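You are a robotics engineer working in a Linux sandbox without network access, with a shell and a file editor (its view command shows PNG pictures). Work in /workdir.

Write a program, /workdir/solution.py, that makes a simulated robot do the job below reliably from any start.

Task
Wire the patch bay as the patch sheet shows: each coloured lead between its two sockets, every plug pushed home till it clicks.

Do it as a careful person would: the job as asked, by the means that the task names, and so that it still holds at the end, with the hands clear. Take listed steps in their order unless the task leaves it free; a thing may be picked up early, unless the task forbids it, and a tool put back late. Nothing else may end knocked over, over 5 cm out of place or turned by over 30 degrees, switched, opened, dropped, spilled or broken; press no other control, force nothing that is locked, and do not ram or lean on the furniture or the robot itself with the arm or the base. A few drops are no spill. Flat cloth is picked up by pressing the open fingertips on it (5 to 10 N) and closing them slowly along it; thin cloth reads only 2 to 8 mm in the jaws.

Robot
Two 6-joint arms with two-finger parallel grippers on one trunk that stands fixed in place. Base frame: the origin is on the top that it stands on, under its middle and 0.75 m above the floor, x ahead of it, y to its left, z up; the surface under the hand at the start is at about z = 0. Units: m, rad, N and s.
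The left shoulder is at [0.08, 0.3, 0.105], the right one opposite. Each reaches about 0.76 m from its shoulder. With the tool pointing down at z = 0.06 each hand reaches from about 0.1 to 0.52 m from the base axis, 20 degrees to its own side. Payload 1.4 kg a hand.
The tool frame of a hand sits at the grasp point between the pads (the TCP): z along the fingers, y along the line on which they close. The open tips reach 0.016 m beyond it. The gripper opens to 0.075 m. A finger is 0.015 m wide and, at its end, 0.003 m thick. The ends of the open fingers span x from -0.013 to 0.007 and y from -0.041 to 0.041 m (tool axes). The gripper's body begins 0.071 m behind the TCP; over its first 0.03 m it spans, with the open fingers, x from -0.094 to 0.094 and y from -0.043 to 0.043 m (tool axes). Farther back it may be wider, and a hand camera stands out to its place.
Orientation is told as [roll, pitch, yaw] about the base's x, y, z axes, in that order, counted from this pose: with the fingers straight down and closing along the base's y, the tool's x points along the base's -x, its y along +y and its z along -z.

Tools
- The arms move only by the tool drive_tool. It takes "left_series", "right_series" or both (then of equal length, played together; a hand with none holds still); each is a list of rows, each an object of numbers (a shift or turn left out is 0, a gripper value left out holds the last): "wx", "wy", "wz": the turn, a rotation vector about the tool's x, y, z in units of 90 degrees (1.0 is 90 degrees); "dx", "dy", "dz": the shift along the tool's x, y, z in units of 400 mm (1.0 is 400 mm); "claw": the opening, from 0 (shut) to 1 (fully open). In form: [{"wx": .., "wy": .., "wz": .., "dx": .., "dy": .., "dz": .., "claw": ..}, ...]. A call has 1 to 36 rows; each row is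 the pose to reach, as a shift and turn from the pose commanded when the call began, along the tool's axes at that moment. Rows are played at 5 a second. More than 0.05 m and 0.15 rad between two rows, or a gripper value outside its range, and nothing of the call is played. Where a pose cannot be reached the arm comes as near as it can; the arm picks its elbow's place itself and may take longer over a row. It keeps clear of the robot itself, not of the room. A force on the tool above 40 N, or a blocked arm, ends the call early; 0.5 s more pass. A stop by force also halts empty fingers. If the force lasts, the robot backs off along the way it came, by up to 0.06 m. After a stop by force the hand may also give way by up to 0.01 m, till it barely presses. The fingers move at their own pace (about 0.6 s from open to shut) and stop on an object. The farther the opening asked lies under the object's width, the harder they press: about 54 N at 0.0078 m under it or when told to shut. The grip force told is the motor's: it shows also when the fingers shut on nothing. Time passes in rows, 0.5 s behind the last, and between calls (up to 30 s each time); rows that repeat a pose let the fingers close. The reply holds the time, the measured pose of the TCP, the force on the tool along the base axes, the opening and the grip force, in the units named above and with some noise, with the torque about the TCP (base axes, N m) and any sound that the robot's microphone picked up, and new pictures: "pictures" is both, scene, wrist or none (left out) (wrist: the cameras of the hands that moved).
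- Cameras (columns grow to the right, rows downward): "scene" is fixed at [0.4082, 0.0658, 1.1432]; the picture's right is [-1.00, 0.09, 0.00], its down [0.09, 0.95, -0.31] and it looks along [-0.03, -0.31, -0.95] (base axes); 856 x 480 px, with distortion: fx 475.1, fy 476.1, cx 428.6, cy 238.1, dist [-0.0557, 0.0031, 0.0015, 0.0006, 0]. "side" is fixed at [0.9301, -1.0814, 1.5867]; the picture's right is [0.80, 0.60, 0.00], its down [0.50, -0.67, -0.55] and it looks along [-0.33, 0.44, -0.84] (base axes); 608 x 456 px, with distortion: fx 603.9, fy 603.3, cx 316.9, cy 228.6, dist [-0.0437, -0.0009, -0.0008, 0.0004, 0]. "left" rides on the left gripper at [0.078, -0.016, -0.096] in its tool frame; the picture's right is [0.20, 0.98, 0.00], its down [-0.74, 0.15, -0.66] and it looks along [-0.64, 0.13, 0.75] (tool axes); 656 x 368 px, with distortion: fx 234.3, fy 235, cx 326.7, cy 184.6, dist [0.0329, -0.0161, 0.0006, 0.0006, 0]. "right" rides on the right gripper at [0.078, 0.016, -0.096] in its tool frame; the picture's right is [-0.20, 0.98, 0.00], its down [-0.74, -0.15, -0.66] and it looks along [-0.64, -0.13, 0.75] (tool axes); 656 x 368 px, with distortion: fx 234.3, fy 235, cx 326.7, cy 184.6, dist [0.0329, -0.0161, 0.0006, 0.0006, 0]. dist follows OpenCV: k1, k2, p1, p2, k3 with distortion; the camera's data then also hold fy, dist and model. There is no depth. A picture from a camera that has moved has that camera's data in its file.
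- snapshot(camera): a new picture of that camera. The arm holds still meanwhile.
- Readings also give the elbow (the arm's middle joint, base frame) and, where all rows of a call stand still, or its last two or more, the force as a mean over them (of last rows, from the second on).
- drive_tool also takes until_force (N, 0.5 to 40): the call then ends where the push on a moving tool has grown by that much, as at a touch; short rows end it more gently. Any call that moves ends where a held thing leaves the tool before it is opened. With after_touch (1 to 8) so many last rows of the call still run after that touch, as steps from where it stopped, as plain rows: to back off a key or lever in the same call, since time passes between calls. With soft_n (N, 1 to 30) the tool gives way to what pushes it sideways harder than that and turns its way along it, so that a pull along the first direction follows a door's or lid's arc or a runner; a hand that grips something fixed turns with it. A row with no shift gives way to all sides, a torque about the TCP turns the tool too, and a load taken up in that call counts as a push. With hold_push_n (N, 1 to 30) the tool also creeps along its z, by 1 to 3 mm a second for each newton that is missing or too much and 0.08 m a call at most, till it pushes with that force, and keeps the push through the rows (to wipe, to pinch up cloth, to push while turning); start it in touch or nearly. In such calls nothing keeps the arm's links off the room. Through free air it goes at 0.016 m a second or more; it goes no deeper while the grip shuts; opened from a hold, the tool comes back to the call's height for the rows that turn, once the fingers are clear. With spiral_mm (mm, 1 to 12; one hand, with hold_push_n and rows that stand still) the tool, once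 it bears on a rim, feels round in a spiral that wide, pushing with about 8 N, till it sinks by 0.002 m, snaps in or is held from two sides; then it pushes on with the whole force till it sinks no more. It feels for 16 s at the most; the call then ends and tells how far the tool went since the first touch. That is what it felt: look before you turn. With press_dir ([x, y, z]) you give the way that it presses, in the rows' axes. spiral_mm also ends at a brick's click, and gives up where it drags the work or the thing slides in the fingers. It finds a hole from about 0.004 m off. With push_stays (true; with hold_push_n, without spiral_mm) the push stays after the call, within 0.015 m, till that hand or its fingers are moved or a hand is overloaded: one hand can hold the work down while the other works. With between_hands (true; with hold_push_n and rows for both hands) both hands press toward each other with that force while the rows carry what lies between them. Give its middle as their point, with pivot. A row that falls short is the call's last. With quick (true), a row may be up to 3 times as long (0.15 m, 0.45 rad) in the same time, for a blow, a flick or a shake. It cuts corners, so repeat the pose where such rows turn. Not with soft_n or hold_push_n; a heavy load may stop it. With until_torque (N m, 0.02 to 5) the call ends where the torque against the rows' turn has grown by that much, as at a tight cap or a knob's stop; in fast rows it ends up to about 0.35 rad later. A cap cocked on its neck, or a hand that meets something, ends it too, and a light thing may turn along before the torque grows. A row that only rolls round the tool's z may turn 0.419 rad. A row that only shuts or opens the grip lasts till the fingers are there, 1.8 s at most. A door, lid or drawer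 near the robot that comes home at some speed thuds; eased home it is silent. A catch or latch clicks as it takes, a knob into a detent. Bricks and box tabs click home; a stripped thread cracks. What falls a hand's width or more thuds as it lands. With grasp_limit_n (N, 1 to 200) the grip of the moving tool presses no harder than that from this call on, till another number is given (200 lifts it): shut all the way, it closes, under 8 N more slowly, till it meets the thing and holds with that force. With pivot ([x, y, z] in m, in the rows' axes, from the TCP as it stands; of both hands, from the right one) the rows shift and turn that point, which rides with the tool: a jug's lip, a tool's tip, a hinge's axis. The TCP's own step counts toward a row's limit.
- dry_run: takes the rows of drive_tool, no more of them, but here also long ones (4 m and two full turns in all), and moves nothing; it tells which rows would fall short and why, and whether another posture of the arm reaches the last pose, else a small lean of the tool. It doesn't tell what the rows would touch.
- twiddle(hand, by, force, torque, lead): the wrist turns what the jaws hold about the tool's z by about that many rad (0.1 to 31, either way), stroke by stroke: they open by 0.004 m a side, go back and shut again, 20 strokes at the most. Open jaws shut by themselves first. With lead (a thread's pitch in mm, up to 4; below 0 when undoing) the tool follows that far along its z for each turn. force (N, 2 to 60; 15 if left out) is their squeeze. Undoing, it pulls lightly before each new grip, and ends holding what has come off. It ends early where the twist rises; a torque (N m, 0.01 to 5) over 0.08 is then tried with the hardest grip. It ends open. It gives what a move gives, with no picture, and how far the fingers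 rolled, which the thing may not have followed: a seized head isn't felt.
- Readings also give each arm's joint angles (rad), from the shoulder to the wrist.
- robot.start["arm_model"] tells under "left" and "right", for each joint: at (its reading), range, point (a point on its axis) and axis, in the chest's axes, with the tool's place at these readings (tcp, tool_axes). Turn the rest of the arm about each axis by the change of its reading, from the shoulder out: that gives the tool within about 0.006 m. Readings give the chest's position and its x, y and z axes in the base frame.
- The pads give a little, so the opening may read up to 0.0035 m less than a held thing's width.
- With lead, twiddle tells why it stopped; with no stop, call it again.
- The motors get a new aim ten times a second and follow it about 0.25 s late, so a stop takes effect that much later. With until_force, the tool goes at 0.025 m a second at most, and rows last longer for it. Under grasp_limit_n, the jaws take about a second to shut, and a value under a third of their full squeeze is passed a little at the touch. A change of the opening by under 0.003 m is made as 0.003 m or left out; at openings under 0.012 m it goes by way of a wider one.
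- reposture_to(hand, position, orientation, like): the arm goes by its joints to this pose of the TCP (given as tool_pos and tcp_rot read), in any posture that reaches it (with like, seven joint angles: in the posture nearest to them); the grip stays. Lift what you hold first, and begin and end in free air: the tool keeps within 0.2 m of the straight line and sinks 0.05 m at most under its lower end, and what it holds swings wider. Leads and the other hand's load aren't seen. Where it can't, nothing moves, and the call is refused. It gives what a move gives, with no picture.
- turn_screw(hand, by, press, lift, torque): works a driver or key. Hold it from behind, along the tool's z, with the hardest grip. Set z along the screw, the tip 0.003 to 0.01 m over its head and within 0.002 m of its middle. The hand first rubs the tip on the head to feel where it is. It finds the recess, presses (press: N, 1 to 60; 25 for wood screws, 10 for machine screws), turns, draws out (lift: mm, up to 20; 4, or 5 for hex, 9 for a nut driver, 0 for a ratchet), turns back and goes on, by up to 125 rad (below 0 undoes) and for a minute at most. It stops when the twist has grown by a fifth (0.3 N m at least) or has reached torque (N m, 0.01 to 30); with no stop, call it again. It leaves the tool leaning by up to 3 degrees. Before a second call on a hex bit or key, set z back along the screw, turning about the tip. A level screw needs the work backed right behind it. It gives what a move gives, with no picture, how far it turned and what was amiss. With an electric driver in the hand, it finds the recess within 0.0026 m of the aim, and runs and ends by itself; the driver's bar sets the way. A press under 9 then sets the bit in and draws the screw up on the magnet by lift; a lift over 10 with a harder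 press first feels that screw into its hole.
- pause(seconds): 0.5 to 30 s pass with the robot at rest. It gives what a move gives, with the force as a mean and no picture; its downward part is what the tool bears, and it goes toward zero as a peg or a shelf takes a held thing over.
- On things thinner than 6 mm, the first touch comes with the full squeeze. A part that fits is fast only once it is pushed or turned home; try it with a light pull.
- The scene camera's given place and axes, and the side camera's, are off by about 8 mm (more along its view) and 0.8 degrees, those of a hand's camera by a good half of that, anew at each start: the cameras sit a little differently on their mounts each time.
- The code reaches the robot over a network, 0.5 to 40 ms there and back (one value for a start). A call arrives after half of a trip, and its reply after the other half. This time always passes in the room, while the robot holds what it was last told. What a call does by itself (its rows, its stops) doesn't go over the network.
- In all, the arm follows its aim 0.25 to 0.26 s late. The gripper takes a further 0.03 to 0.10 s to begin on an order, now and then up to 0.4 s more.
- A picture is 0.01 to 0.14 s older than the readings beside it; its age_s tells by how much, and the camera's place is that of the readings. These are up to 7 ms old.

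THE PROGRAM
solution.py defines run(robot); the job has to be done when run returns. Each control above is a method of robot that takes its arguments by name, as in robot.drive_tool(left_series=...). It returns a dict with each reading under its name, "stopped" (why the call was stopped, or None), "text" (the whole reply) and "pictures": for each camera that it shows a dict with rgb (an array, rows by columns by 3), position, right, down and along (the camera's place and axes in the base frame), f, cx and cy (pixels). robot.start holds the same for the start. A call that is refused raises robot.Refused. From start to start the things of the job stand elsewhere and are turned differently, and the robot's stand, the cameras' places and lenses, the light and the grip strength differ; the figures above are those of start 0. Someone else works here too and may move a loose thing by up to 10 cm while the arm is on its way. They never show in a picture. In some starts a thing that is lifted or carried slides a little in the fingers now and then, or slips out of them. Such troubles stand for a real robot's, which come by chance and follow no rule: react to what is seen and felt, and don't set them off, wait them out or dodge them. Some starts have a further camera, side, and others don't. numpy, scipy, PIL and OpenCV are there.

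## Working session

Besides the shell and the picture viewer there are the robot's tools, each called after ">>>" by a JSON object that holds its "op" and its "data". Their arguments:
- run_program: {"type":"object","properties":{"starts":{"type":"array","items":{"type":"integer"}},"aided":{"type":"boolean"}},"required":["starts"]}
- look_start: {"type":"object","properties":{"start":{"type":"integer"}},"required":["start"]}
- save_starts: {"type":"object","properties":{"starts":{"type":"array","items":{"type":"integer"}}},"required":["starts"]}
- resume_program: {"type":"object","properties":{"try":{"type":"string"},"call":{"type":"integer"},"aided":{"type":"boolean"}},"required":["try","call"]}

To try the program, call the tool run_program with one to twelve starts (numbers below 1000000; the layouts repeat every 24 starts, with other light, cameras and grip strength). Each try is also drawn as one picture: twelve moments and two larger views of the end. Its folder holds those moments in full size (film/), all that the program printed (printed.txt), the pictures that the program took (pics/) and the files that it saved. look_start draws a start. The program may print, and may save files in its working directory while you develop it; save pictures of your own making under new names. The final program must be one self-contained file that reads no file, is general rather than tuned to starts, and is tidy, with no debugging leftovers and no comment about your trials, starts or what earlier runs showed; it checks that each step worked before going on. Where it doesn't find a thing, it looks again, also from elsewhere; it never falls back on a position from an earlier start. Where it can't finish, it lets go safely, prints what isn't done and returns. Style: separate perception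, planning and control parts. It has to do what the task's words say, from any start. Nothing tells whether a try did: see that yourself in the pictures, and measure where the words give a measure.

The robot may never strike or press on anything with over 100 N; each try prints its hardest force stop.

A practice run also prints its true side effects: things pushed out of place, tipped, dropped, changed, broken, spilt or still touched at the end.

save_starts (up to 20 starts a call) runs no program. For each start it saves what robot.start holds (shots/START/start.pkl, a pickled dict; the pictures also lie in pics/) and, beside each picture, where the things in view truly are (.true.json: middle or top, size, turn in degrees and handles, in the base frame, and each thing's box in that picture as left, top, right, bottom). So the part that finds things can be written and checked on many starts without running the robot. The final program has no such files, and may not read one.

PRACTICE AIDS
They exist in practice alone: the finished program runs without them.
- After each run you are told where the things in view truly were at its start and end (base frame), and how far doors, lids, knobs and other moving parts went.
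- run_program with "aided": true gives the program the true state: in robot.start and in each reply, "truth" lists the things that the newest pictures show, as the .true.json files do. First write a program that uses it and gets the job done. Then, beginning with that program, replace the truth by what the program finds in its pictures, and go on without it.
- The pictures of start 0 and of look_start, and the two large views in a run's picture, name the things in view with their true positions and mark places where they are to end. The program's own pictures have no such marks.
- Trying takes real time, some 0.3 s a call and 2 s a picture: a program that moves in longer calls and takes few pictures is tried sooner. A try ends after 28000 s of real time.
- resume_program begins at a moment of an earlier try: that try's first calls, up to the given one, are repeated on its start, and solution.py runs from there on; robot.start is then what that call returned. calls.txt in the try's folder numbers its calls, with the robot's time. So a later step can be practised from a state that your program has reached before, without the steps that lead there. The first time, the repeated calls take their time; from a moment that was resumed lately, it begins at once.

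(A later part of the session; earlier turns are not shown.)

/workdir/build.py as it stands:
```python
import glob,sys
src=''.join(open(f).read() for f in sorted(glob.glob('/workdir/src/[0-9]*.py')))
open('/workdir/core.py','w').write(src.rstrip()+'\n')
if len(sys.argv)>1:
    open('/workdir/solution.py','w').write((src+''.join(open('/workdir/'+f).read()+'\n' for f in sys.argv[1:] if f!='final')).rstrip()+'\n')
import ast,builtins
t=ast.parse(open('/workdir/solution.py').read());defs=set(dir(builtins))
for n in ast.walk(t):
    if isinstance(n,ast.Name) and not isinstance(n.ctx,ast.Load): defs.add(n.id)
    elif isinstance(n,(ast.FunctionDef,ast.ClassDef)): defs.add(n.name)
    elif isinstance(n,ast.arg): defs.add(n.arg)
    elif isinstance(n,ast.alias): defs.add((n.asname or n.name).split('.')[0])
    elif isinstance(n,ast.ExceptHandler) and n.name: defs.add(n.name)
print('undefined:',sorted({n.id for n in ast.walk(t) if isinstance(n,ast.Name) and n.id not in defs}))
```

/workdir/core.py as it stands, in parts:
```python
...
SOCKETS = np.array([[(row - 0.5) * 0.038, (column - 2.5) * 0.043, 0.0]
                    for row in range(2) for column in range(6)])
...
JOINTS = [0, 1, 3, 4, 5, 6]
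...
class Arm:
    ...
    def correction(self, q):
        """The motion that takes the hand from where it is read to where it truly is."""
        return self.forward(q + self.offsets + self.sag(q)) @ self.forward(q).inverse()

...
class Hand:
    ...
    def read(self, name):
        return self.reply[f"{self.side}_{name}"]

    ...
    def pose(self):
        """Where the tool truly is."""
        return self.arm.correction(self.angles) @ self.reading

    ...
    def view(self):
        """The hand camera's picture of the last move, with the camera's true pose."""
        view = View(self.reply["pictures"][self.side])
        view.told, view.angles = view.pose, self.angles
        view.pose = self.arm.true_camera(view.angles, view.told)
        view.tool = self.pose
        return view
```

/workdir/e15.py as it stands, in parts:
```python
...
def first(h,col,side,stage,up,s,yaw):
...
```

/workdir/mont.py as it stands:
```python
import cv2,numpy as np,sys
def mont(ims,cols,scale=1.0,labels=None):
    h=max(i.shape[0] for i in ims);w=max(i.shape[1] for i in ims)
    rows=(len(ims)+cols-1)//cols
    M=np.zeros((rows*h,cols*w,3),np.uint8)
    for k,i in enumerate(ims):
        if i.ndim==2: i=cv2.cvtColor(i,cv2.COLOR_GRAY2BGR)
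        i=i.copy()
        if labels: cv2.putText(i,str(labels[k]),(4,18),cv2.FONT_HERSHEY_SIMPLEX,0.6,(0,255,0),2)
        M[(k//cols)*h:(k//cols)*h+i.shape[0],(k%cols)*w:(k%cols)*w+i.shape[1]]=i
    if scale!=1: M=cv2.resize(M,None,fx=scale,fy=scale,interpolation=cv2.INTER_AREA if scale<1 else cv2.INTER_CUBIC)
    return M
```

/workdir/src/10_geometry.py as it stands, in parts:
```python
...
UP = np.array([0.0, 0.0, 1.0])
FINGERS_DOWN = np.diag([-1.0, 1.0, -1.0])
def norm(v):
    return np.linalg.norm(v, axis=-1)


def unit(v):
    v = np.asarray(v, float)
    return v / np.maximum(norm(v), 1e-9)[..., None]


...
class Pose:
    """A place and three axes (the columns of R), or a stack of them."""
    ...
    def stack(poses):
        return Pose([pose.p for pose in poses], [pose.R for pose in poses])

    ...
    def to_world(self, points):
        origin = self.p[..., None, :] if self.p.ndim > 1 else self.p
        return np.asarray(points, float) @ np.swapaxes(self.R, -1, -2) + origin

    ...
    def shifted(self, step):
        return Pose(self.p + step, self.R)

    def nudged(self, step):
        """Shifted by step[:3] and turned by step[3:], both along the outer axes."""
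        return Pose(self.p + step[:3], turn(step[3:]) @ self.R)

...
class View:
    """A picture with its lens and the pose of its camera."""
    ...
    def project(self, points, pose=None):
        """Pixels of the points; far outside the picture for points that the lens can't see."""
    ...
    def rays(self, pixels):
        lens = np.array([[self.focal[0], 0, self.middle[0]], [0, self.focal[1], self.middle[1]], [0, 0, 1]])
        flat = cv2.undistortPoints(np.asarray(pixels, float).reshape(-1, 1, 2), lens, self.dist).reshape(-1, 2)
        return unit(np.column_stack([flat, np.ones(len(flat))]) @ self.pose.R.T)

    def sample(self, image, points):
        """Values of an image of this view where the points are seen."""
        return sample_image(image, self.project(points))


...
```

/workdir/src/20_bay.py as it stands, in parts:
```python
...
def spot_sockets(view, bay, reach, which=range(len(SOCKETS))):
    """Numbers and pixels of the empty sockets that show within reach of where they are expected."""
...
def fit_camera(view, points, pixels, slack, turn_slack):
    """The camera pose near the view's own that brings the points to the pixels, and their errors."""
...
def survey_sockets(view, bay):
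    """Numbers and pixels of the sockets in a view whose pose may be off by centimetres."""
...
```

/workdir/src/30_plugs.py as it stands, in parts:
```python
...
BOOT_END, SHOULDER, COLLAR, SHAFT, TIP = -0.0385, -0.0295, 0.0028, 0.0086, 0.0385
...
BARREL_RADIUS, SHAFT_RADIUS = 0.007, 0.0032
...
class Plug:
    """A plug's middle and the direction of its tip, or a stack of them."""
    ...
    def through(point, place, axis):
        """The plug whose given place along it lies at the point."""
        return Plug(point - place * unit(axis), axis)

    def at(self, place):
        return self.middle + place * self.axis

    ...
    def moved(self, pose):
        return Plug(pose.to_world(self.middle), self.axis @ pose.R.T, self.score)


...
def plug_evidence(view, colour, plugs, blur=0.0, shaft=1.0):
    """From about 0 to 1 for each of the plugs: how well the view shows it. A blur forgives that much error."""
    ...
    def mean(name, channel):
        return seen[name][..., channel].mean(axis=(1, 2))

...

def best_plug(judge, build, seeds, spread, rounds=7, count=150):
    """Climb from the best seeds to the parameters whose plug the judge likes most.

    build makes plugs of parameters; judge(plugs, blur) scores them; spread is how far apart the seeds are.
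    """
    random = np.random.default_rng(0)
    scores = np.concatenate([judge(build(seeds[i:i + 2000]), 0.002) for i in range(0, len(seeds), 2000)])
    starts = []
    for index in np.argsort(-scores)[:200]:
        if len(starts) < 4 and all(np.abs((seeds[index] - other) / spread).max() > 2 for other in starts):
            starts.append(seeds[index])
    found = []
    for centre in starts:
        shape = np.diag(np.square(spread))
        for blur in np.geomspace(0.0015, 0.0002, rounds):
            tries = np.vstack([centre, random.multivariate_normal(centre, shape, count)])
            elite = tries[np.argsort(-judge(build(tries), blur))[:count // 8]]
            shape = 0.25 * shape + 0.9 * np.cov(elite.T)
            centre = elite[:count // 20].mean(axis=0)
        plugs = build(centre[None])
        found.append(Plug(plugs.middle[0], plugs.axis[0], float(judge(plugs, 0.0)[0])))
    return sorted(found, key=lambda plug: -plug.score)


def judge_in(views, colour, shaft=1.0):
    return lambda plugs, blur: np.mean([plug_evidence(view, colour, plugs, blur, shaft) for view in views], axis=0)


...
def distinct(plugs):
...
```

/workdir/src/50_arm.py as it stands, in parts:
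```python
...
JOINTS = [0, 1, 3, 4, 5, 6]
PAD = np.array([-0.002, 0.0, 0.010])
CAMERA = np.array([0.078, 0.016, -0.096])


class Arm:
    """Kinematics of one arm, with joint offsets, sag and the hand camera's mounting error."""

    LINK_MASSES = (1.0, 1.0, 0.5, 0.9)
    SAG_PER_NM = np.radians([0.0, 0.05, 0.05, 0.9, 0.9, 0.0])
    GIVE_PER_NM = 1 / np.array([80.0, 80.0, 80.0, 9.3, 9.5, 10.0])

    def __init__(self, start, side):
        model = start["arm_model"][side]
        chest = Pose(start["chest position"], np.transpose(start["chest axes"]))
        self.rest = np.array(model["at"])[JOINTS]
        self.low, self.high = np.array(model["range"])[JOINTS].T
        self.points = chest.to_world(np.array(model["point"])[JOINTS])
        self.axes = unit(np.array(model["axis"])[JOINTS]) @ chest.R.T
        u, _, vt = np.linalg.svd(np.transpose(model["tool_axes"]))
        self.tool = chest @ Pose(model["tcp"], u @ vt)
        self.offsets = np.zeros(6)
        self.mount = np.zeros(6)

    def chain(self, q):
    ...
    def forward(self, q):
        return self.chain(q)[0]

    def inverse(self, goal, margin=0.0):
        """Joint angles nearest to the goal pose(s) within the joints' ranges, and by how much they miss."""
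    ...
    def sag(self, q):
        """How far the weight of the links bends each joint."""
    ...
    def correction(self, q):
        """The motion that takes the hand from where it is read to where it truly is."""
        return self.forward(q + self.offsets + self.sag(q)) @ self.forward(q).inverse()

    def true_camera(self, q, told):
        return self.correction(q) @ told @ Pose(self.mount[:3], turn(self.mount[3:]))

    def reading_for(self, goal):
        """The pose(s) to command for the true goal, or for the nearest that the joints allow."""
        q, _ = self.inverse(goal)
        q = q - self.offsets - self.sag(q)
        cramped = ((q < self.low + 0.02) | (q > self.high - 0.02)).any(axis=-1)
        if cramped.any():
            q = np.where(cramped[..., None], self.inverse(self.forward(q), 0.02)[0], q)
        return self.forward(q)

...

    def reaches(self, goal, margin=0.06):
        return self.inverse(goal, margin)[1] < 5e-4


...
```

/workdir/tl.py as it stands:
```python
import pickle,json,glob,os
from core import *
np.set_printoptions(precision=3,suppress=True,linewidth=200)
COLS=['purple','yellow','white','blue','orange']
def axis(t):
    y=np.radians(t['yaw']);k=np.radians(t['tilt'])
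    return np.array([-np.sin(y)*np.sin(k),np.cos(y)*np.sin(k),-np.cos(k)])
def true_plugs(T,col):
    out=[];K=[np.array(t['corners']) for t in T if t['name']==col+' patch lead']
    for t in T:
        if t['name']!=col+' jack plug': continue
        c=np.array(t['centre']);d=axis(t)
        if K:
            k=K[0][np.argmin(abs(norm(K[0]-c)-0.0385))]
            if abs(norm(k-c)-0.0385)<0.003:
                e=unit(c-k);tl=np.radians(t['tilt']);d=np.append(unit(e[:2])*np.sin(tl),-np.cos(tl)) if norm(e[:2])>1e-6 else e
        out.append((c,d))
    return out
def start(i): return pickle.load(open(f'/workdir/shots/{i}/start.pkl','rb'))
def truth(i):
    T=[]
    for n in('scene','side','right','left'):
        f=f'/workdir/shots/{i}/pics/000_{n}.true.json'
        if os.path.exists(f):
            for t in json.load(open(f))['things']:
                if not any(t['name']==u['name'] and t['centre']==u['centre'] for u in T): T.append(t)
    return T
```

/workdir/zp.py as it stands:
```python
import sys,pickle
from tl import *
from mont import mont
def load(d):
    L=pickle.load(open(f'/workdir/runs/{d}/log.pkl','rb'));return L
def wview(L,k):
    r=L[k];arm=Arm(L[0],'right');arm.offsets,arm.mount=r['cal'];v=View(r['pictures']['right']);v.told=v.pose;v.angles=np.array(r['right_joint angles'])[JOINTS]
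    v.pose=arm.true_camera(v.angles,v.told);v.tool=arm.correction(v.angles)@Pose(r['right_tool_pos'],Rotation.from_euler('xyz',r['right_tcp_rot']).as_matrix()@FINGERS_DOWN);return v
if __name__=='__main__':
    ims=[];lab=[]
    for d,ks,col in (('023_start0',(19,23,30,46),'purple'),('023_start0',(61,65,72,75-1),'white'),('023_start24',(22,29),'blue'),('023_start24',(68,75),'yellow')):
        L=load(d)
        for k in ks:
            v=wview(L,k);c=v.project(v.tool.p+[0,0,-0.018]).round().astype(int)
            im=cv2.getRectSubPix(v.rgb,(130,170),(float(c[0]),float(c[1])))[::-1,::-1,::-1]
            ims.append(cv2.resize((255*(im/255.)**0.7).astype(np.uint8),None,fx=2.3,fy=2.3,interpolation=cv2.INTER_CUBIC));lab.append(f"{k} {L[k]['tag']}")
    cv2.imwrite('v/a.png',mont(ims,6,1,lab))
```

```bash
cd /workdir; python3 - <<'E'
import re
s=open('src/50_arm.py').read()
a=s.index('    LINK_MASSES');b=s.index('    def __init__')
s=s[:a]+'''    LINK_MASSES = (1.0, 1.0, 0.5, 0.9)
    SAG_PER_NM = np.radians([0.0, 0.14, 0.11, 0.4, 0.5, 0.0])
    SLACK = np.radians([0.0, -0.85, 0.15, 0.0, 0.0, 0.0])
    GIVE_PER_NM = 1 / np.array([80.0, 80.0, 80.0, 9.3, 9.5, 10.0])

'''+s[b:]
s=s.replace('''        self.offsets = np.zeros(6)
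        self.mount = np.zeros(6)
''','''        self.ahead, _ = self.inverse(Pose(self.points[0] * [1, 1, 0] + [0.27, 0.0, 0.12], FINGERS_DOWN))
        self.adjust(np.zeros(15))

    def adjust(self, errors):
        """Take the joints' offsets, the camera's mounting error, and the error of the tool's place right ahead."""
        self.offsets, self.mount = self.SLACK + errors[:6], errors[6:12]
        bent = self.ahead + self.offsets + self.sag(self.ahead)
        self.shift = errors[12:15] + self.forward(self.ahead).p - self.forward(bent).p
''')
s=s.replace("return self.forward(q + self.offsets + self.sag(q)) @ self.forward(q).inverse()","return self.forward(q + self.offsets + self.sag(q)).shifted(self.shift) @ self.forward(q).inverse()")
s=s.replace('''        q, _ = self.inverse(goal)
        q = q - self.offsets - self.sag(q)''','''        q, _ = self.inverse(goal.shifted(-self.shift))
        q = q - self.offsets - self.sag(q)''')
a=s.index('    def reaches');s=s[:a]+'''    def reaches(self, goal, margin=0.04):
        """Whether the true goal(s) can be had with that much room to the joints' limits."""
        q, miss = self.inverse(goal.shifted(-self.shift), -0.1)
        q = q - self.offsets - self.sag(q)
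        return (miss < 5e-4) & ((q > self.low + margin) & (q < self.high - margin)).all(axis=-1)


class Calibration:
    """Fits the arm's errors and the bay's pose to all sightings of the sockets so far."""

    SPREAD = np.concatenate([np.radians([0.6, 0.4, 0.4, 2.4, 2.0, 2.2]), [0.003, 0.003, 0.007], [0.008] * 3,
                             [0.002] * 3, [0.03, 0.03, 0.05]])

    def __init__(self, arm, bay):
        self.arm, self.first_guess, self.bay = arm, bay, bay
        self.values = np.zeros(len(self.SPREAD))
        self.sightings = []

    def add(self, view, numbers, pixels):
        self.lens = view
        self.sightings.append((view.angles, view.told, numbers, pixels))

    def fit(self):
        """Gives the typical error, in pixels, of each sighting."""
        angles, told, numbers, pixels = zip(*self.sightings)
        angles, told = np.array(angles), Pose.stack(told)
        which = np.repeat(np.arange(len(numbers)), [len(part) for part in numbers])
        sockets, pixels = SOCKETS[np.concatenate(numbers)], np.concatenate(pixels)

        def errors(values):
            x = values * self.SPREAD
            self.arm.adjust(x[:15])
            self.bay = self.first_guess.nudged(np.array([x[15], x[16], 0, 0, 0, x[17]]))
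            seen = self.arm.true_camera(angles, told).inverse()[which].to_world(self.bay.to_world(sockets)[:, None])
            return self.lens.project(seen[:, 0], Pose(np.zeros(3))) - pixels
        self.values = least_squares(lambda x: np.append(errors(x) / 1.2, x), self.values,
                                    loss="soft_l1", f_scale=2.0, max_nfev=12).x
        left = norm(errors(self.values))
        return np.array([np.median(left[which == i]) for i in range(len(numbers))])


'''
s=s.replace('''PAD = np.array([-0.002, 0.0, 0.010])
CAMERA = np.array([0.078, 0.016, -0.096])
''','')
open('src/50_arm.py','w').write(s)
E
python3 build.py final
cat > cal6.py <<'E'
from zp import *
import time
D=pickle.load(open('cal3.pkl','rb'))
for ks in ((2,3,4,5,6),(2,3,4,5,6,15,17),(3,4,5,15,17)):
  print(ks)
  for i,(obs,st,bay) in D.items():
    arm=Arm(st,'right');C=Calibration(arm,bay);t=time.time()
    for o in obs:
        if o['k'] in ks and o['sock']: v=o['v'];v.angles,v.told=o['q'],o['told'];C.add(v,*o['sock'])
    e=C.fit();E=[]
    for o in obs:
        v=o['v'];v.pose=arm.true_camera(o['q'],o['told'])
        for c,p in o['pl']: r=v.rays(p)[0];E.append((v.pose.p+r*(0.007-v.pose.p[2])/r[2]-c)[:2])
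    print(i,(C.bay.p[:2]*1e3).round(1),e.max().round(1),'off',np.degrees(arm.offsets).round(1),'mnt',(arm.mount[:3]*1e3).round(0),'plugs',(np.median(norm(np.array(E)))*1e3).round(1),(np.max(norm(np.array(E)))*1e3).round(1),round(time.time()-t,2))
E
python3 cal6.py
```

```text
undefined: []
(2, 3, 4, 5, 6)
1 [ 288.7 -292.1] 0.8 off [-0.  -0.9  0.4  1.9 -2.4 -1.3] mnt [ 3.  0. 10.] plugs 4.2 8.1 0.18
10 [ 288.8 -292.2] 0.7 off [-0.  -1.   0.4 -0.8 -1.4 -2. ] mnt [ 1. -3.  5.] plugs 2.7 7.9 0.14
11 [ 290.  -289.2] 0.8 off [-0.  -1.1  0.9 -2.3  1.  -2.4] mnt [-0. -4.  3.] plugs 2.0 4.5 0.14
14 [ 289.9 -293.4] 0.5 off [-0.  -1.3  0.1 -4.  -2.3 -1.4] mnt [-1. -3. -2.] plugs 5.4 9.0 0.16
16 [ 289.2 -290.5] 0.5 off [-0.  -1.   0.1 -2.3 -0.6 -0.9] mnt [-1. -3.  5.] plugs 1.8 6.3 0.16
2 [ 289.7 -287.3] 0.5 off [ 0.  -1.1  0.2  0.3  2.8 -3.7] mnt [-1. -1. -6.] plugs 4.4 10.9 0.18
4 [ 289.9 -290.3] 0.4 off [-0.  -1.1  0.4  0.3 -0.2 -2.5] mnt [ 2.  2. -3.] plugs 1.5 3.4 0.15
5 [ 289.7 -290.6] 0.5 off [ 0.  -0.8  0.2  2.3  1.5 -1.7] mnt [1. 1. 4.] plugs 3.0 9.1 0.16
7 [ 289.1 -290.7] 0.8 off [ 0.  -1.   0.5 -4.  -2.3  0.4] mnt [ -3.   2. -10.] plugs 2.4 6.9 0.17
8 [ 289.4 -239.9] 0.6 off [ 0.  -0.8  0.3 -1.  -0.  -3.2] mnt [-2. -3.  9.] plugs 2.0 3.4 0.15
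(2, 3, 4, 5, 6, 15, 17)
1 [ 288.5 -292.2] 0.8 off [-0.  -1.   0.3  2.  -2.5 -1.5] mnt [ 3. -0. 10.] plugs 3.6 8.9 0.14
10 [ 288.7 -291.4] 0.7 off [ 0.  -0.9  0.4 -0.9 -1.1 -1.3] mnt [ 1. -3.  4.] plugs 3.0 6.4 0.14
11 [ 289.7 -288.6] 1.4 off [ 0.  -1.   0.6 -2.2  1.3 -2. ] mnt [-1. -5.  3.] plugs 2.2 6.5 0.15
14 [ 289.5 -293. ] 0.7 off [ 0.  -1.2  0.  -3.9 -1.9 -0.9] mnt [-1. -3. -3.] plugs 4.5 6.9 0.16
16 [ 288.7 -290.1] 0.7 off [-0.  -0.9 -0.1 -2.1 -0.3 -0.6] mnt [-1. -4.  4.] plugs 2.1 6.3 0.14
2 [ 288.9 -286.9] 1.4 off [-0.  -1.   0.1  0.3  2.7 -3.8] mnt [-2. -2. -7.] plugs 4.3 10.1 0.19
4 [ 289.7 -290.3] 0.5 off [-0.  -1.1  0.3  0.3 -0.1 -2.4] mnt [ 2.  0. -2.] plugs 1.6 3.6 0.16
5 [ 289.3 -290.4] 0.8 off [ 0.  -0.9  0.1  2.3  1.5 -1.8] mnt [1. 1. 3.] plugs 2.9 9.4 0.18
7 [ 289.2 -290.6] 1.0 off [ 0.  -1.   0.4 -4.  -2.   0.8] mnt [-4.  1. -9.] plugs 1.8 5.7 0.17
8 [ 289.  -239.9] 0.6 off [-0.  -0.7  0.1 -1.  -0.1 -3.4] mnt [-3. -5.  9.] plugs 2.2 4.0 0.18
(3, 4, 5, 15, 17)
1 [ 288.6 -292.4] 0.3 off [-0.  -1.   0.1  2.2 -2.5 -1.5] mnt [ 3. -0. 10.] plugs 3.4 8.7 0.17
10 [ 288.8 -291.4] 0.7 off [ 0.  -0.9  0.2 -0.7 -1.1 -1.3] mnt [ 1. -3.  4.] plugs 3.0 6.5 0.13
11 [ 289.7 -288.6] 1.5 off [ 0.  -1.   0.2 -1.7  1.3 -2. ] mnt [-0. -5.  3.] plugs 2.6 6.0 0.16
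14 [ 289.4 -292.5] 0.8 off [ 0.  -1.3  0.2 -4.  -2.  -1. ] mnt [-0. -2. -3.] plugs 4.8 7.2 0.18
16 [ 288.6 -289.6] 0.8 off [-0.  -0.9  0.  -2.2 -0.4 -0.6] mnt [-0. -3.  4.] plugs 1.5 6.8 0.15
2 [ 288.7 -286.8] 1.5 off [-0.  -0.9  0.1  0.3  2.7 -3.8] mnt [-1. -2. -7.] plugs 4.0 9.2 0.19
4 [ 289.8 -290.8] 0.5 off [-0.  -1.   0.   0.6 -0.  -2.3] mnt [ 1. -0. -2.] plugs 2.1 3.8 0.16
5 [ 289.3 -290.2] 0.7 off [-0.  -0.9  0.2  2.2  1.4 -1.8] mnt [1. 1. 3.] plugs 3.0 9.0 0.17
7 [ 289.5 -290.7] 0.9 off [ 0.  -1.  -0.  -3.5 -2.   0.8] mnt [-4.  1. -9.] plugs 2.0 5.5 0.16
8 [ 289.  -240.1] 0.6 off [-0.  -0.6 -0.  -0.8 -0.1 -3.4] mnt [-3. -5. 10.] plugs 2.4 3.9 0.16
```

```bash
cd /workdir; cat >> src/30_plugs.py <<'E'
def held_plug(views, colour, guess, spread):
    """The plug in the jaws, in the tool's frame, from views in which it sat the same way."""
    def build(x):
        pitch = np.arctan2(guess.axis[0], guess.axis[2]) + x[:, 3]
        axis = np.column_stack([np.sin(pitch), x[:, 4], np.cos(pitch)])
        facing = np.column_stack([np.cos(pitch), np.zeros(len(x)), -np.sin(pitch)])
        plugs = Plug(guess.middle * [1, 0, 1] + x[:, :1] * axis + x[:, 1:2] * facing + x[:, 2:3] * [0, 1, 0], axis)
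        plugs.doubt = 0.008 * np.sum(np.square(x / doubt), axis=1)
        return plugs

    def judge(plugs, blur):
        return np.mean([plug_evidence(view, colour, plugs.moved(view.tool), blur) for view in views], axis=0) - plugs.doubt
    doubt = np.array([3 * spread, spread, 0.002, 15 * spread, 0.03])
    seeds = np.random.default_rng(0).normal(size=(1200, 5)) * doubt
    return best_plug(judge, build, seeds, np.array([0.002, 0.002, 0.001, 0.04, 0.02]), rounds=10, starts=2)[0]


def standing_plugs(views, colour, near, reach, most_lean=0.5, shaft=1.0):
    """Plugs whose tips are within reach (x, y, z) of a point, upright or leaning; the best first."""
    def build(x):
        return Plug.through(near + x[:, :3] * (np.array(reach) > 0), TIP, np.column_stack([x[:, 3:], -np.ones(len(x))]))
    count = int(np.clip(6000 * most_lean * np.prod(np.array(reach) / 0.01 + 0.3), 600, 30000))
    seeds = np.random.default_rng(0).uniform(-1, 1, (count, 5)) * np.append(reach, [most_lean] * 2)
    spread = np.append(np.clip(reach, 0.0005, 0.004), [0.08, 0.08])
    return distinct(best_plug(judge_in(views, colour, shaft), build, seeds, spread, rounds=10))


E
sed -i 's/rounds=7, count=150)/rounds=7, starts=4, count=150)/; s/    starts = \[\]/    chosen = []/; s/if len(starts) < 4 and all(np.abs((seeds\[index\] - other) \/ spread).max() > 2 for other in starts):/if len(chosen) < starts and all(np.abs((seeds[index] - other) \/ spread).max() > 2 for other in chosen):/; s/starts.append(seeds/chosen.append(seeds/; s/for centre in starts:/for centre in chosen:/' src/30_plugs.py
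cat >> src/20_bay.py <<'E'
def fix_view(view, bay, empty):
    """Correct the pose of a hand camera, and of its tool, by the empty sockets. Gives those that were seen."""
    reckoned, seen = view.pose, ([], [])
    for reach in (0.007, 0.003):
        numbers, pixels = spot_sockets(view, bay, reach, empty)
        view.pose = reckoned
        while len(numbers) >= 2:
            pose, errors = fit_camera(view, bay.to_world(SOCKETS[numbers]), pixels, 0.002, 0.005)
            if errors.max() < 0.9:
                view.pose, seen = pose, (numbers, pixels)
                break
            numbers, pixels = np.delete(numbers, errors.argmax()), np.delete(pixels, errors.argmax(), axis=0)
    view.tool = view.pose @ reckoned.inverse() @ view.tool
    return seen


E
python3 build.py final
cat > zp.py <<'E'
import sys,pickle
from tl import *
from mont import mont
PADP=np.array([-0.004,0,0.012])
def load(d): return pickle.load(open(f'/workdir/runs/{d}/log.pkl','rb'))
def wview(L,k,arm):
    r=L[k];v=View(r['pictures']['right']);v.told=v.pose;v.angles=np.array(r['right_joint angles'])[JOINTS]
    v.pose=arm.true_camera(v.angles,v.told);v.tool=arm.correction(v.angles)@Pose(r['right_tool_pos'],Rotation.from_euler('xyz',r['right_tcp_rot']).as_matrix()@FINGERS_DOWN);return v
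def recal(L):
    arm=Arm(L[0],'right');bay=Pose(*L[-1]['state']['bay']);C=Calibration(arm,bay)
    for k,r in enumerate(L[:12]):
        if r['tag']=='cal' and 'right' in r['pictures']:
            v=wview(L,k,arm);f=survey_sockets(v,bay)
            if f: C.add(v,*f)
    C.fit();return arm,C.bay
def draw(v,P,im,s=1):
    for p in P:
        eye=v.pose.p-p.middle;n=unit(np.cross(p.axis,eye))
        for a,b,r in ((SHOULDER,SHAFT,BARREL_RADIUS),(SHAFT,TIP,SHAFT_RADIUS)):
            q=v.project(np.array([p.at(a)+r*n,p.at(b)+r*n,p.at(b)-r*n,p.at(a)-r*n]));cv2.polylines(im,[np.round(((q+0.5)*s-0.5)*16).astype(np.int32)],True,(0,255,0),1,cv2.LINE_AA,4)
def tplugs(r,col): return [(np.array(t['centre']),t['tilt'],t['yaw']) for t in r.get('truth',[]) if t['name']==col+' jack plug']
E
cat > t11.py <<'E'
from zp import *
import time
for d,sets in (('023_start0',(('purple',range(16,27)),('purple',range(32,38)),('white',range(58,67)),('white',range(74,80)))),('023_start24',(('blue',range(16,24)),('yellow',range(60,70))))):
    L=load(d);arm,bay=recal(L);print(d,bay.p,arm.mount);off=np.array([0.29,-0.2905,0.045])-bay.p
    for col,ks in sets:
        for k in ks:
            if 'right' not in L[k]['pictures']: continue
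            v=wview(L,k,arm);p0=v.tool.p;t=time.time();n=fix_view(v,bay,range(12))[0] if abs(v.tool.p[1]+0.29)<0.15 and v.tool.p[2]<0.2 else []
            th=np.radians(55);g=Plug.through(PADP,-0.014,[np.sin(th),0,np.cos(th)]);f=held_plug([v],col,g,0.004);W=f.moved(v.tool)
            c,tl,yw=min(tplugs(L[k],col),key=lambda t:norm(t[0]-W.middle));F=np.array([unit(v.tool.R[:,2]*[1,1,0]),v.tool.R[:,1],UP])
            print(k,L[k]['tag'],len(n),((v.tool.p-p0)*1e3).round(1),f"s={f.score:.2f}",'tip',(f.tip*1e3).round(1),'th',np.degrees([np.arctan2(f.axis[0],f.axis[2]),f.axis[1]]).round(1),'err',(F@(W.middle+off-c)*1e3).round(1),'lean',round(W.lean,1),tl,round(time.time()-t,2))
E
python3 t11.py
```

```text
undefined: []
023_start0 [ 0.29  -0.29   0.045] [ 0.    -0.     0.007  0.     0.004  0.001]
16 grip 0 [0. 0. 0.] s=0.98 tip [26.9 -0.1 42.2] th [53.3  1.3] err [ 3.5  0.  -5.1] lean 87.6 88 0.06
17 raise 0 [0. 0. 0.] s=0.96 tip [29.7  0.2 39.1] th [58.2  0.9] err [ 3.9 -0.1 -0.1] lean 4.5 1 0.05
18 lift 0 [0. 0. 0.] s=1.01 tip [29.9 -0.1 38.3] th [58.2  0.9] err [10.2  1.1  0.4] lean 1.8 3 0.06
19 carry 0 [0. 0. 0.] s=0.99 tip [30. -1. 39.] th [59.  -0.2] err [10.3 -1.9  0.9] lean 3.9 1 0.06
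20 lower 7 [-1.5  1.  -0. ] s=0.98 tip [30.1 -0.1 38.7] th [58.5  1.9] err [ 4.6 -2.4 -0.3] lean 4.2 1 0.1
21 hover 12 [-0.2  0.4 -0.7] s=1.00 tip [30.2  0.2 38. ] th [60.   0.9] err [ 5.1 -1.3 -1.1] lean 5.3 1 0.09
22 align 11 [-0.5  1.2 -0.5] s=1.03 tip [30.  -0.2 38.6] th [58.5  0.8] err [ 4.3 -1.5 -0.3] lean 3.5 0 0.1
23 align 11 [-0.2  0.1 -0.6] s=1.00 tip [29.8  0.3 38.9] th [59.2  0.8] err [ 5.1 -1.2 -0.6] lean 4.3 1 0.09
24 peck 12 [-0.1  0.9 -0.6] s=0.95 tip [29.8 -0.2 39.1] th [59.   0.4] err [ 5.1 -0.7 -1.2] lean 4.2 0 0.09
25 push2 12 [-0.4  1.1 -0.5] s=0.87 tip [29.  -1.2 39.8] th [59.1  0. ] err [ 6.1 -1.3 -1.1] lean 4.3 0 0.1
26 push3 10 [ 0.4  1.1 -0.5] s=0.85 tip [24.6 -2.7 44.5] th [53.9 -1.2] err [ 9.6 -3.  -0. ] lean 1.7 0 0.1
32 grip 11 [-0.6  0.4 -0.6] s=1.09 tip [34.   0.4 53.4] th [51.1  1.2] err [ 6.6 -1.8 -0.9] lean 5.0 10 0.09
34 hover 12 [-0.2 -0.2 -0.9] s=0.97 tip [33.8  0.2 53.6] th [51.5  1.5] err [ 6.6 -1.2 -1.7] lean 5.7 0 0.1
35 align 12 [-0.  -0.3 -1. ] s=1.00 tip [34.4  0.1 53. ] th [51.8  1.3] err [ 6.3 -2.  -2.3] lean 6.3 0 0.1
36 align 12 [-0.4  0.7 -0.9] s=0.98 tip [34.2  0.  53.3] th [51.   1.4] err [ 6.6 -1.5 -2.3] lean 5.4 0 0.1
37 peck 12 [-0.   0.3 -1. ] s=0.93 tip [33.7 -0.5 52.6] th [48.9 -0.1] err [ 4.3 -1.3 -1.1] lean 3.7 0 0.1
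58 grip 0 [0. 0. 0.] s=1.02 tip [38.   0.2 41.9] th [60.3  1.3] err [ 3.9 -0.  -1.9] lean 92.8 90 0.06
59 raise 0 [0. 0. 0.] s=0.69 tip [36.9 -0.9 44.3] th [52.2 -0.8] err [ 2.8 -1.2  1.3] lean 5.8 1 0.06
60 lift 0 [0. 0. 0.] s=0.71 tip [39.7 -0.2 36.8] th [55.7 -1.2] err [ 4.3 -2.3  2.4] lean 2.8 1 0.06
61 carry 0 [0. 0. 0.] s=0.75 tip [39.6 -0.4 39.8] th [61.5 -0.5] err [ 9.2 -1.5  0.5] lean 3.0 0 0.06
62 lower 2 [-1.1 -0.6  0.7] s=0.58 tip [52.8  1.8 54.2] th [55.7  1.3] err [  6.8  -0.2 -18.9] lean 3.7 1 0.09
63 hover 9 [-0.5 -0.2 -0.3] s=0.75 tip [37.7 -1.  43. ] th [55.1 -0.3] err [ 4.7 -1.4 -1.2] lean 4.3 1 0.09
64 align 10 [-0.6  0.8 -0.3] s=0.53 tip [55.9 -5.  57.6] th [54.5 -1.6] err [  7.   -4.9 -24.4] lean 5.4 1 0.1
65 align 10 [-0.8  0.7 -0.3] s=0.49 tip [55.5 -4.6 58.7] th [50.1 -1.7] err [  5.2  -4.  -24.6] lean 9.7 1 0.09
66 peck 10 [-0.2 -0.2 -0.3] s=0.73 tip [37.7 -0.1 43.5] th [55.6  1.3] err [ 4.1 -1.4 -0.6] lean 4.0 0 0.1
74 grip 8 [-0.   0.2 -0.3] s=0.88 tip [37.4 -0.6 49.7] th [54.4 -0.2] err [ 5.5 -1.5 -1.8] lean 1.8 1 0.09
76 hover 10 [-0.9 -0.1 -0.7] s=0.70 tip [38.2  1.3 45.1] th [50.2  2.1] err [-2.  -0.3  0.3] lean 2.1 1 0.1
77 align 10 [-0.8  0.5 -0.7] s=0.85 tip [36.8 -0.8 49.5] th [54.7 -0.5] err [ 5.1 -1.1 -1.7] lean 3.2 0 0.1
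78 align 10 [-0.7  0.6 -0.8] s=0.81 tip [37.4 -0.5 49.1] th [54.8 -0. ] err [ 4.9 -1.2 -0.7] lean 3.5 1 0.11
79 peck 10 [-0.2  0.4 -0.6] s=0.59 tip [58.6  2.  56.7] th [51.9  1.6] err [ -4.2   0.  -22.5] lean 1.8 1 0.1
023_start24 [ 0.289 -0.289  0.045] [ 0.001 -0.005 -0.    -0.002  0.006  0.002]
16 grip 0 [0. 0. 0.] s=0.86 tip [39.4  0.2 40.5] th [60.5  0.4] err [ 2.  -1.8 -2.4] lean 95.0 90 0.05
17 raise 0 [0. 0. 0.] s=0.47 tip [40.1  0.2 40. ] th [59.7  1.7] err [ 4.  -2.6  1.6] lean 4.1 1 0.05
18 lift 0 [0. 0. 0.] s=0.80 tip [39.3  1.5 41.3] th [58.9  2.7] err [10.3 -4.2  2.3] lean 8.3 8 0.05
19 carry 0 [0. 0. 0.] s=0.75 tip [39.5 -0.3 41.2] th [59.4 -0.1] err [9.3 0.4 0. ] lean 3.5 1 0.05
20 lower 0 [-0.  0.  0.] s=0.86 tip [39.5  0.4 41.4] th [59.8  0.6] err [ 6.3  0.6 -1.3] lean 3.9 1 0.07
21 hover 6 [-0.3 -1.   0.6] s=0.85 tip [39.3  0.5 41.1] th [59.7  0.6] err [ 4.4 -0.9 -0.6] lean 3.1 1 0.08
22 align 7 [-0.6 -2.   0.4] s=0.84 tip [39.3  0.5 40.8] th [59.8  0.6] err [ 4.6 -1.5 -0.4] lean 2.8 1 0.08
23 peck 7 [ 0.1 -0.9  0.7] s=0.81 tip [40.6  1.  38.8] th [62.7  1.3] err [ 4.3 -1.1 -0.7] lean 5.6 0 0.08
60 grip 0 [0. 0. 0.] s=1.04 tip [37.3 -0.1 43.4] th [56.6  1.3] err [ 2.4 -1.9 -2.5] lean 91.3 90 0.04
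61 raise 0 [0. 0. 0.] s=0.97 tip [39.4  0.4 41.2] th [59.3  0.6] err [ 4.1  0.3 -0.8] lean 3.5 1 0.05
62 lift 0 [0. 0. 0.] s=0.95 tip [39.5  0.6 41. ] th [60.   0.4] err [10.9  2.3 -0.3] lean 3.8 1 0.05
63 carry 0 [0. 0. 0.] s=0.84 tip [39.2  0.4 41.4] th [58.5  0.5] err [ 8.1  0.4 -0.4] lean 2.3 1 0.05
64 lower 0 [-0. -0.  0.] s=0.92 tip [38.9  0.3 41.4] th [59.   0.6] err [ 6.7  0.2 -2. ] lean 2.9 1 0.07
65 hover 7 [-0.6 -0.6  0.8] s=0.97 tip [39.2  0.2 41.4] th [59.5  0.8] err [ 5.  -1.5 -0.1] lean 3.4 1 0.08
66 align 7 [-0.4 -0.9  0.9] s=0.97 tip [39.3  0.5 40.9] th [59.   0.6] err [ 4.1 -0.9 -0.2] lean 2.2 1 0.08
67 align 7 [-0.3 -1.2  0.9] s=0.96 tip [39.5  0.1 41. ] th [59.2  0.7] err [ 4.6 -1.2 -0.9] lean 2.2 1 0.09
68 align 7 [-0.6 -1.4  0.8] s=0.94 tip [39.8  0.3 40.8] th [60.3  1.2] err [ 4.8 -1.4 -0.4] lean 3.5 1 0.09
69 peck 7 [-0.3 -1.6  1.1] s=0.92 tip [40.7  1.2 39.2] th [61.3  1.5] err [ 3.6 -1.3 -0.4] lean 4.4 0 0.1
```

```bash
cd /workdir; cat > t12.py <<'E'
from zp import *
ims=[]
for d,sets in (('023_start0',(('purple',(21,22,23,34,35,36,30)),('white',(77,78,72)))),('023_start24',(('blue',(21,22,29)),('yellow',(65,67,68))))):
    L=load(d);arm,bay=recal(L);off=np.array([0.29,-0.2905,0.045])-bay.p
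    for col,ks in sets:
        for k in ks:
            v=wview(L,k,arm);fix_view(v,bay,range(12));c,tl,yw=min(tplugs(L[k],col),key=lambda t:norm(t[0]-v.tool.p));c=c-off
            if tl>2: continue
            a=-UP;eye=v.pose.p-c;n=unit(np.cross(a,eye));w=np.cross(n,a)
            s=np.arange(-0.045,0.045,0.0001)[:,None];u=np.arange(-0.011,0.011,0.0001)[None];r=np.where(s<-0.0295,0.004,np.where(s<0.008,0.007,0.0032))
            P=c+s[...,None]*a+u[...,None]*n+np.sqrt(np.maximum(r*r-u*u,0))[...,None]*w
            im=v.sample(v.rgb,P)[...,::-1];im=(255*(im/255.)**0.55).astype(np.uint8)
            for m in range(-40,45,10): im[450+10*m,:12]=(0,255,0);im[450+10*m,-12:]=(0,255,0)
            for m in (-70,-32,32,70): im[:10,110+m]=(0,255,0);im[-10:,110+m]=(0,255,0)
            ims.append(im)
cv2.imwrite('v/a.png',mont(ims[:14:2]+[np.mean(ims,0).astype(np.uint8)],8,1))
G=np.mean([np.log(i[:,95:125].mean((1,2))+5) for i in ims],0);g=np.gradient(cv2.GaussianBlur(G[:,None],(0,0),3)[:,0])
from scipy.signal import find_peaks
print('edges',[((p-450)/10,round(g[p]*100,1)) for p in find_peaks(abs(g),0.006)[0].tolist()]);print('min',(find_peaks(-G,prominence=0.08)[0]-450)/10)
E
python3 t12.py | sed 's/np.float64//g'
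```

```text
edges [(-43.5, (-0.8)), (-40.5, (-0.7)), (-38.8, (0.8)), (-37.8, (-1.6)), (-34.8, (-0.8)), (-33.7, (0.7)), (-31.0, (0.7)), (-27.7, (10.5)), (-26.1, (-7.2)), (2.6, (2.8)), (10.3, (0.6)), (22.5, (-3.7)), (23.8, (3.6)), (28.4, (-3.7)), (29.7, (3.5)), (31.2, (-1.1)), (32.9, (0.7)), (38.5, (-2.6)), (39.7, (0.9)), (42.1, (-1.0)), (43.2, (2.7)), (44.4, (-0.8))]
min [-31.5 -21.7  23.1  29.1  31.8  39.1  42.6]
```

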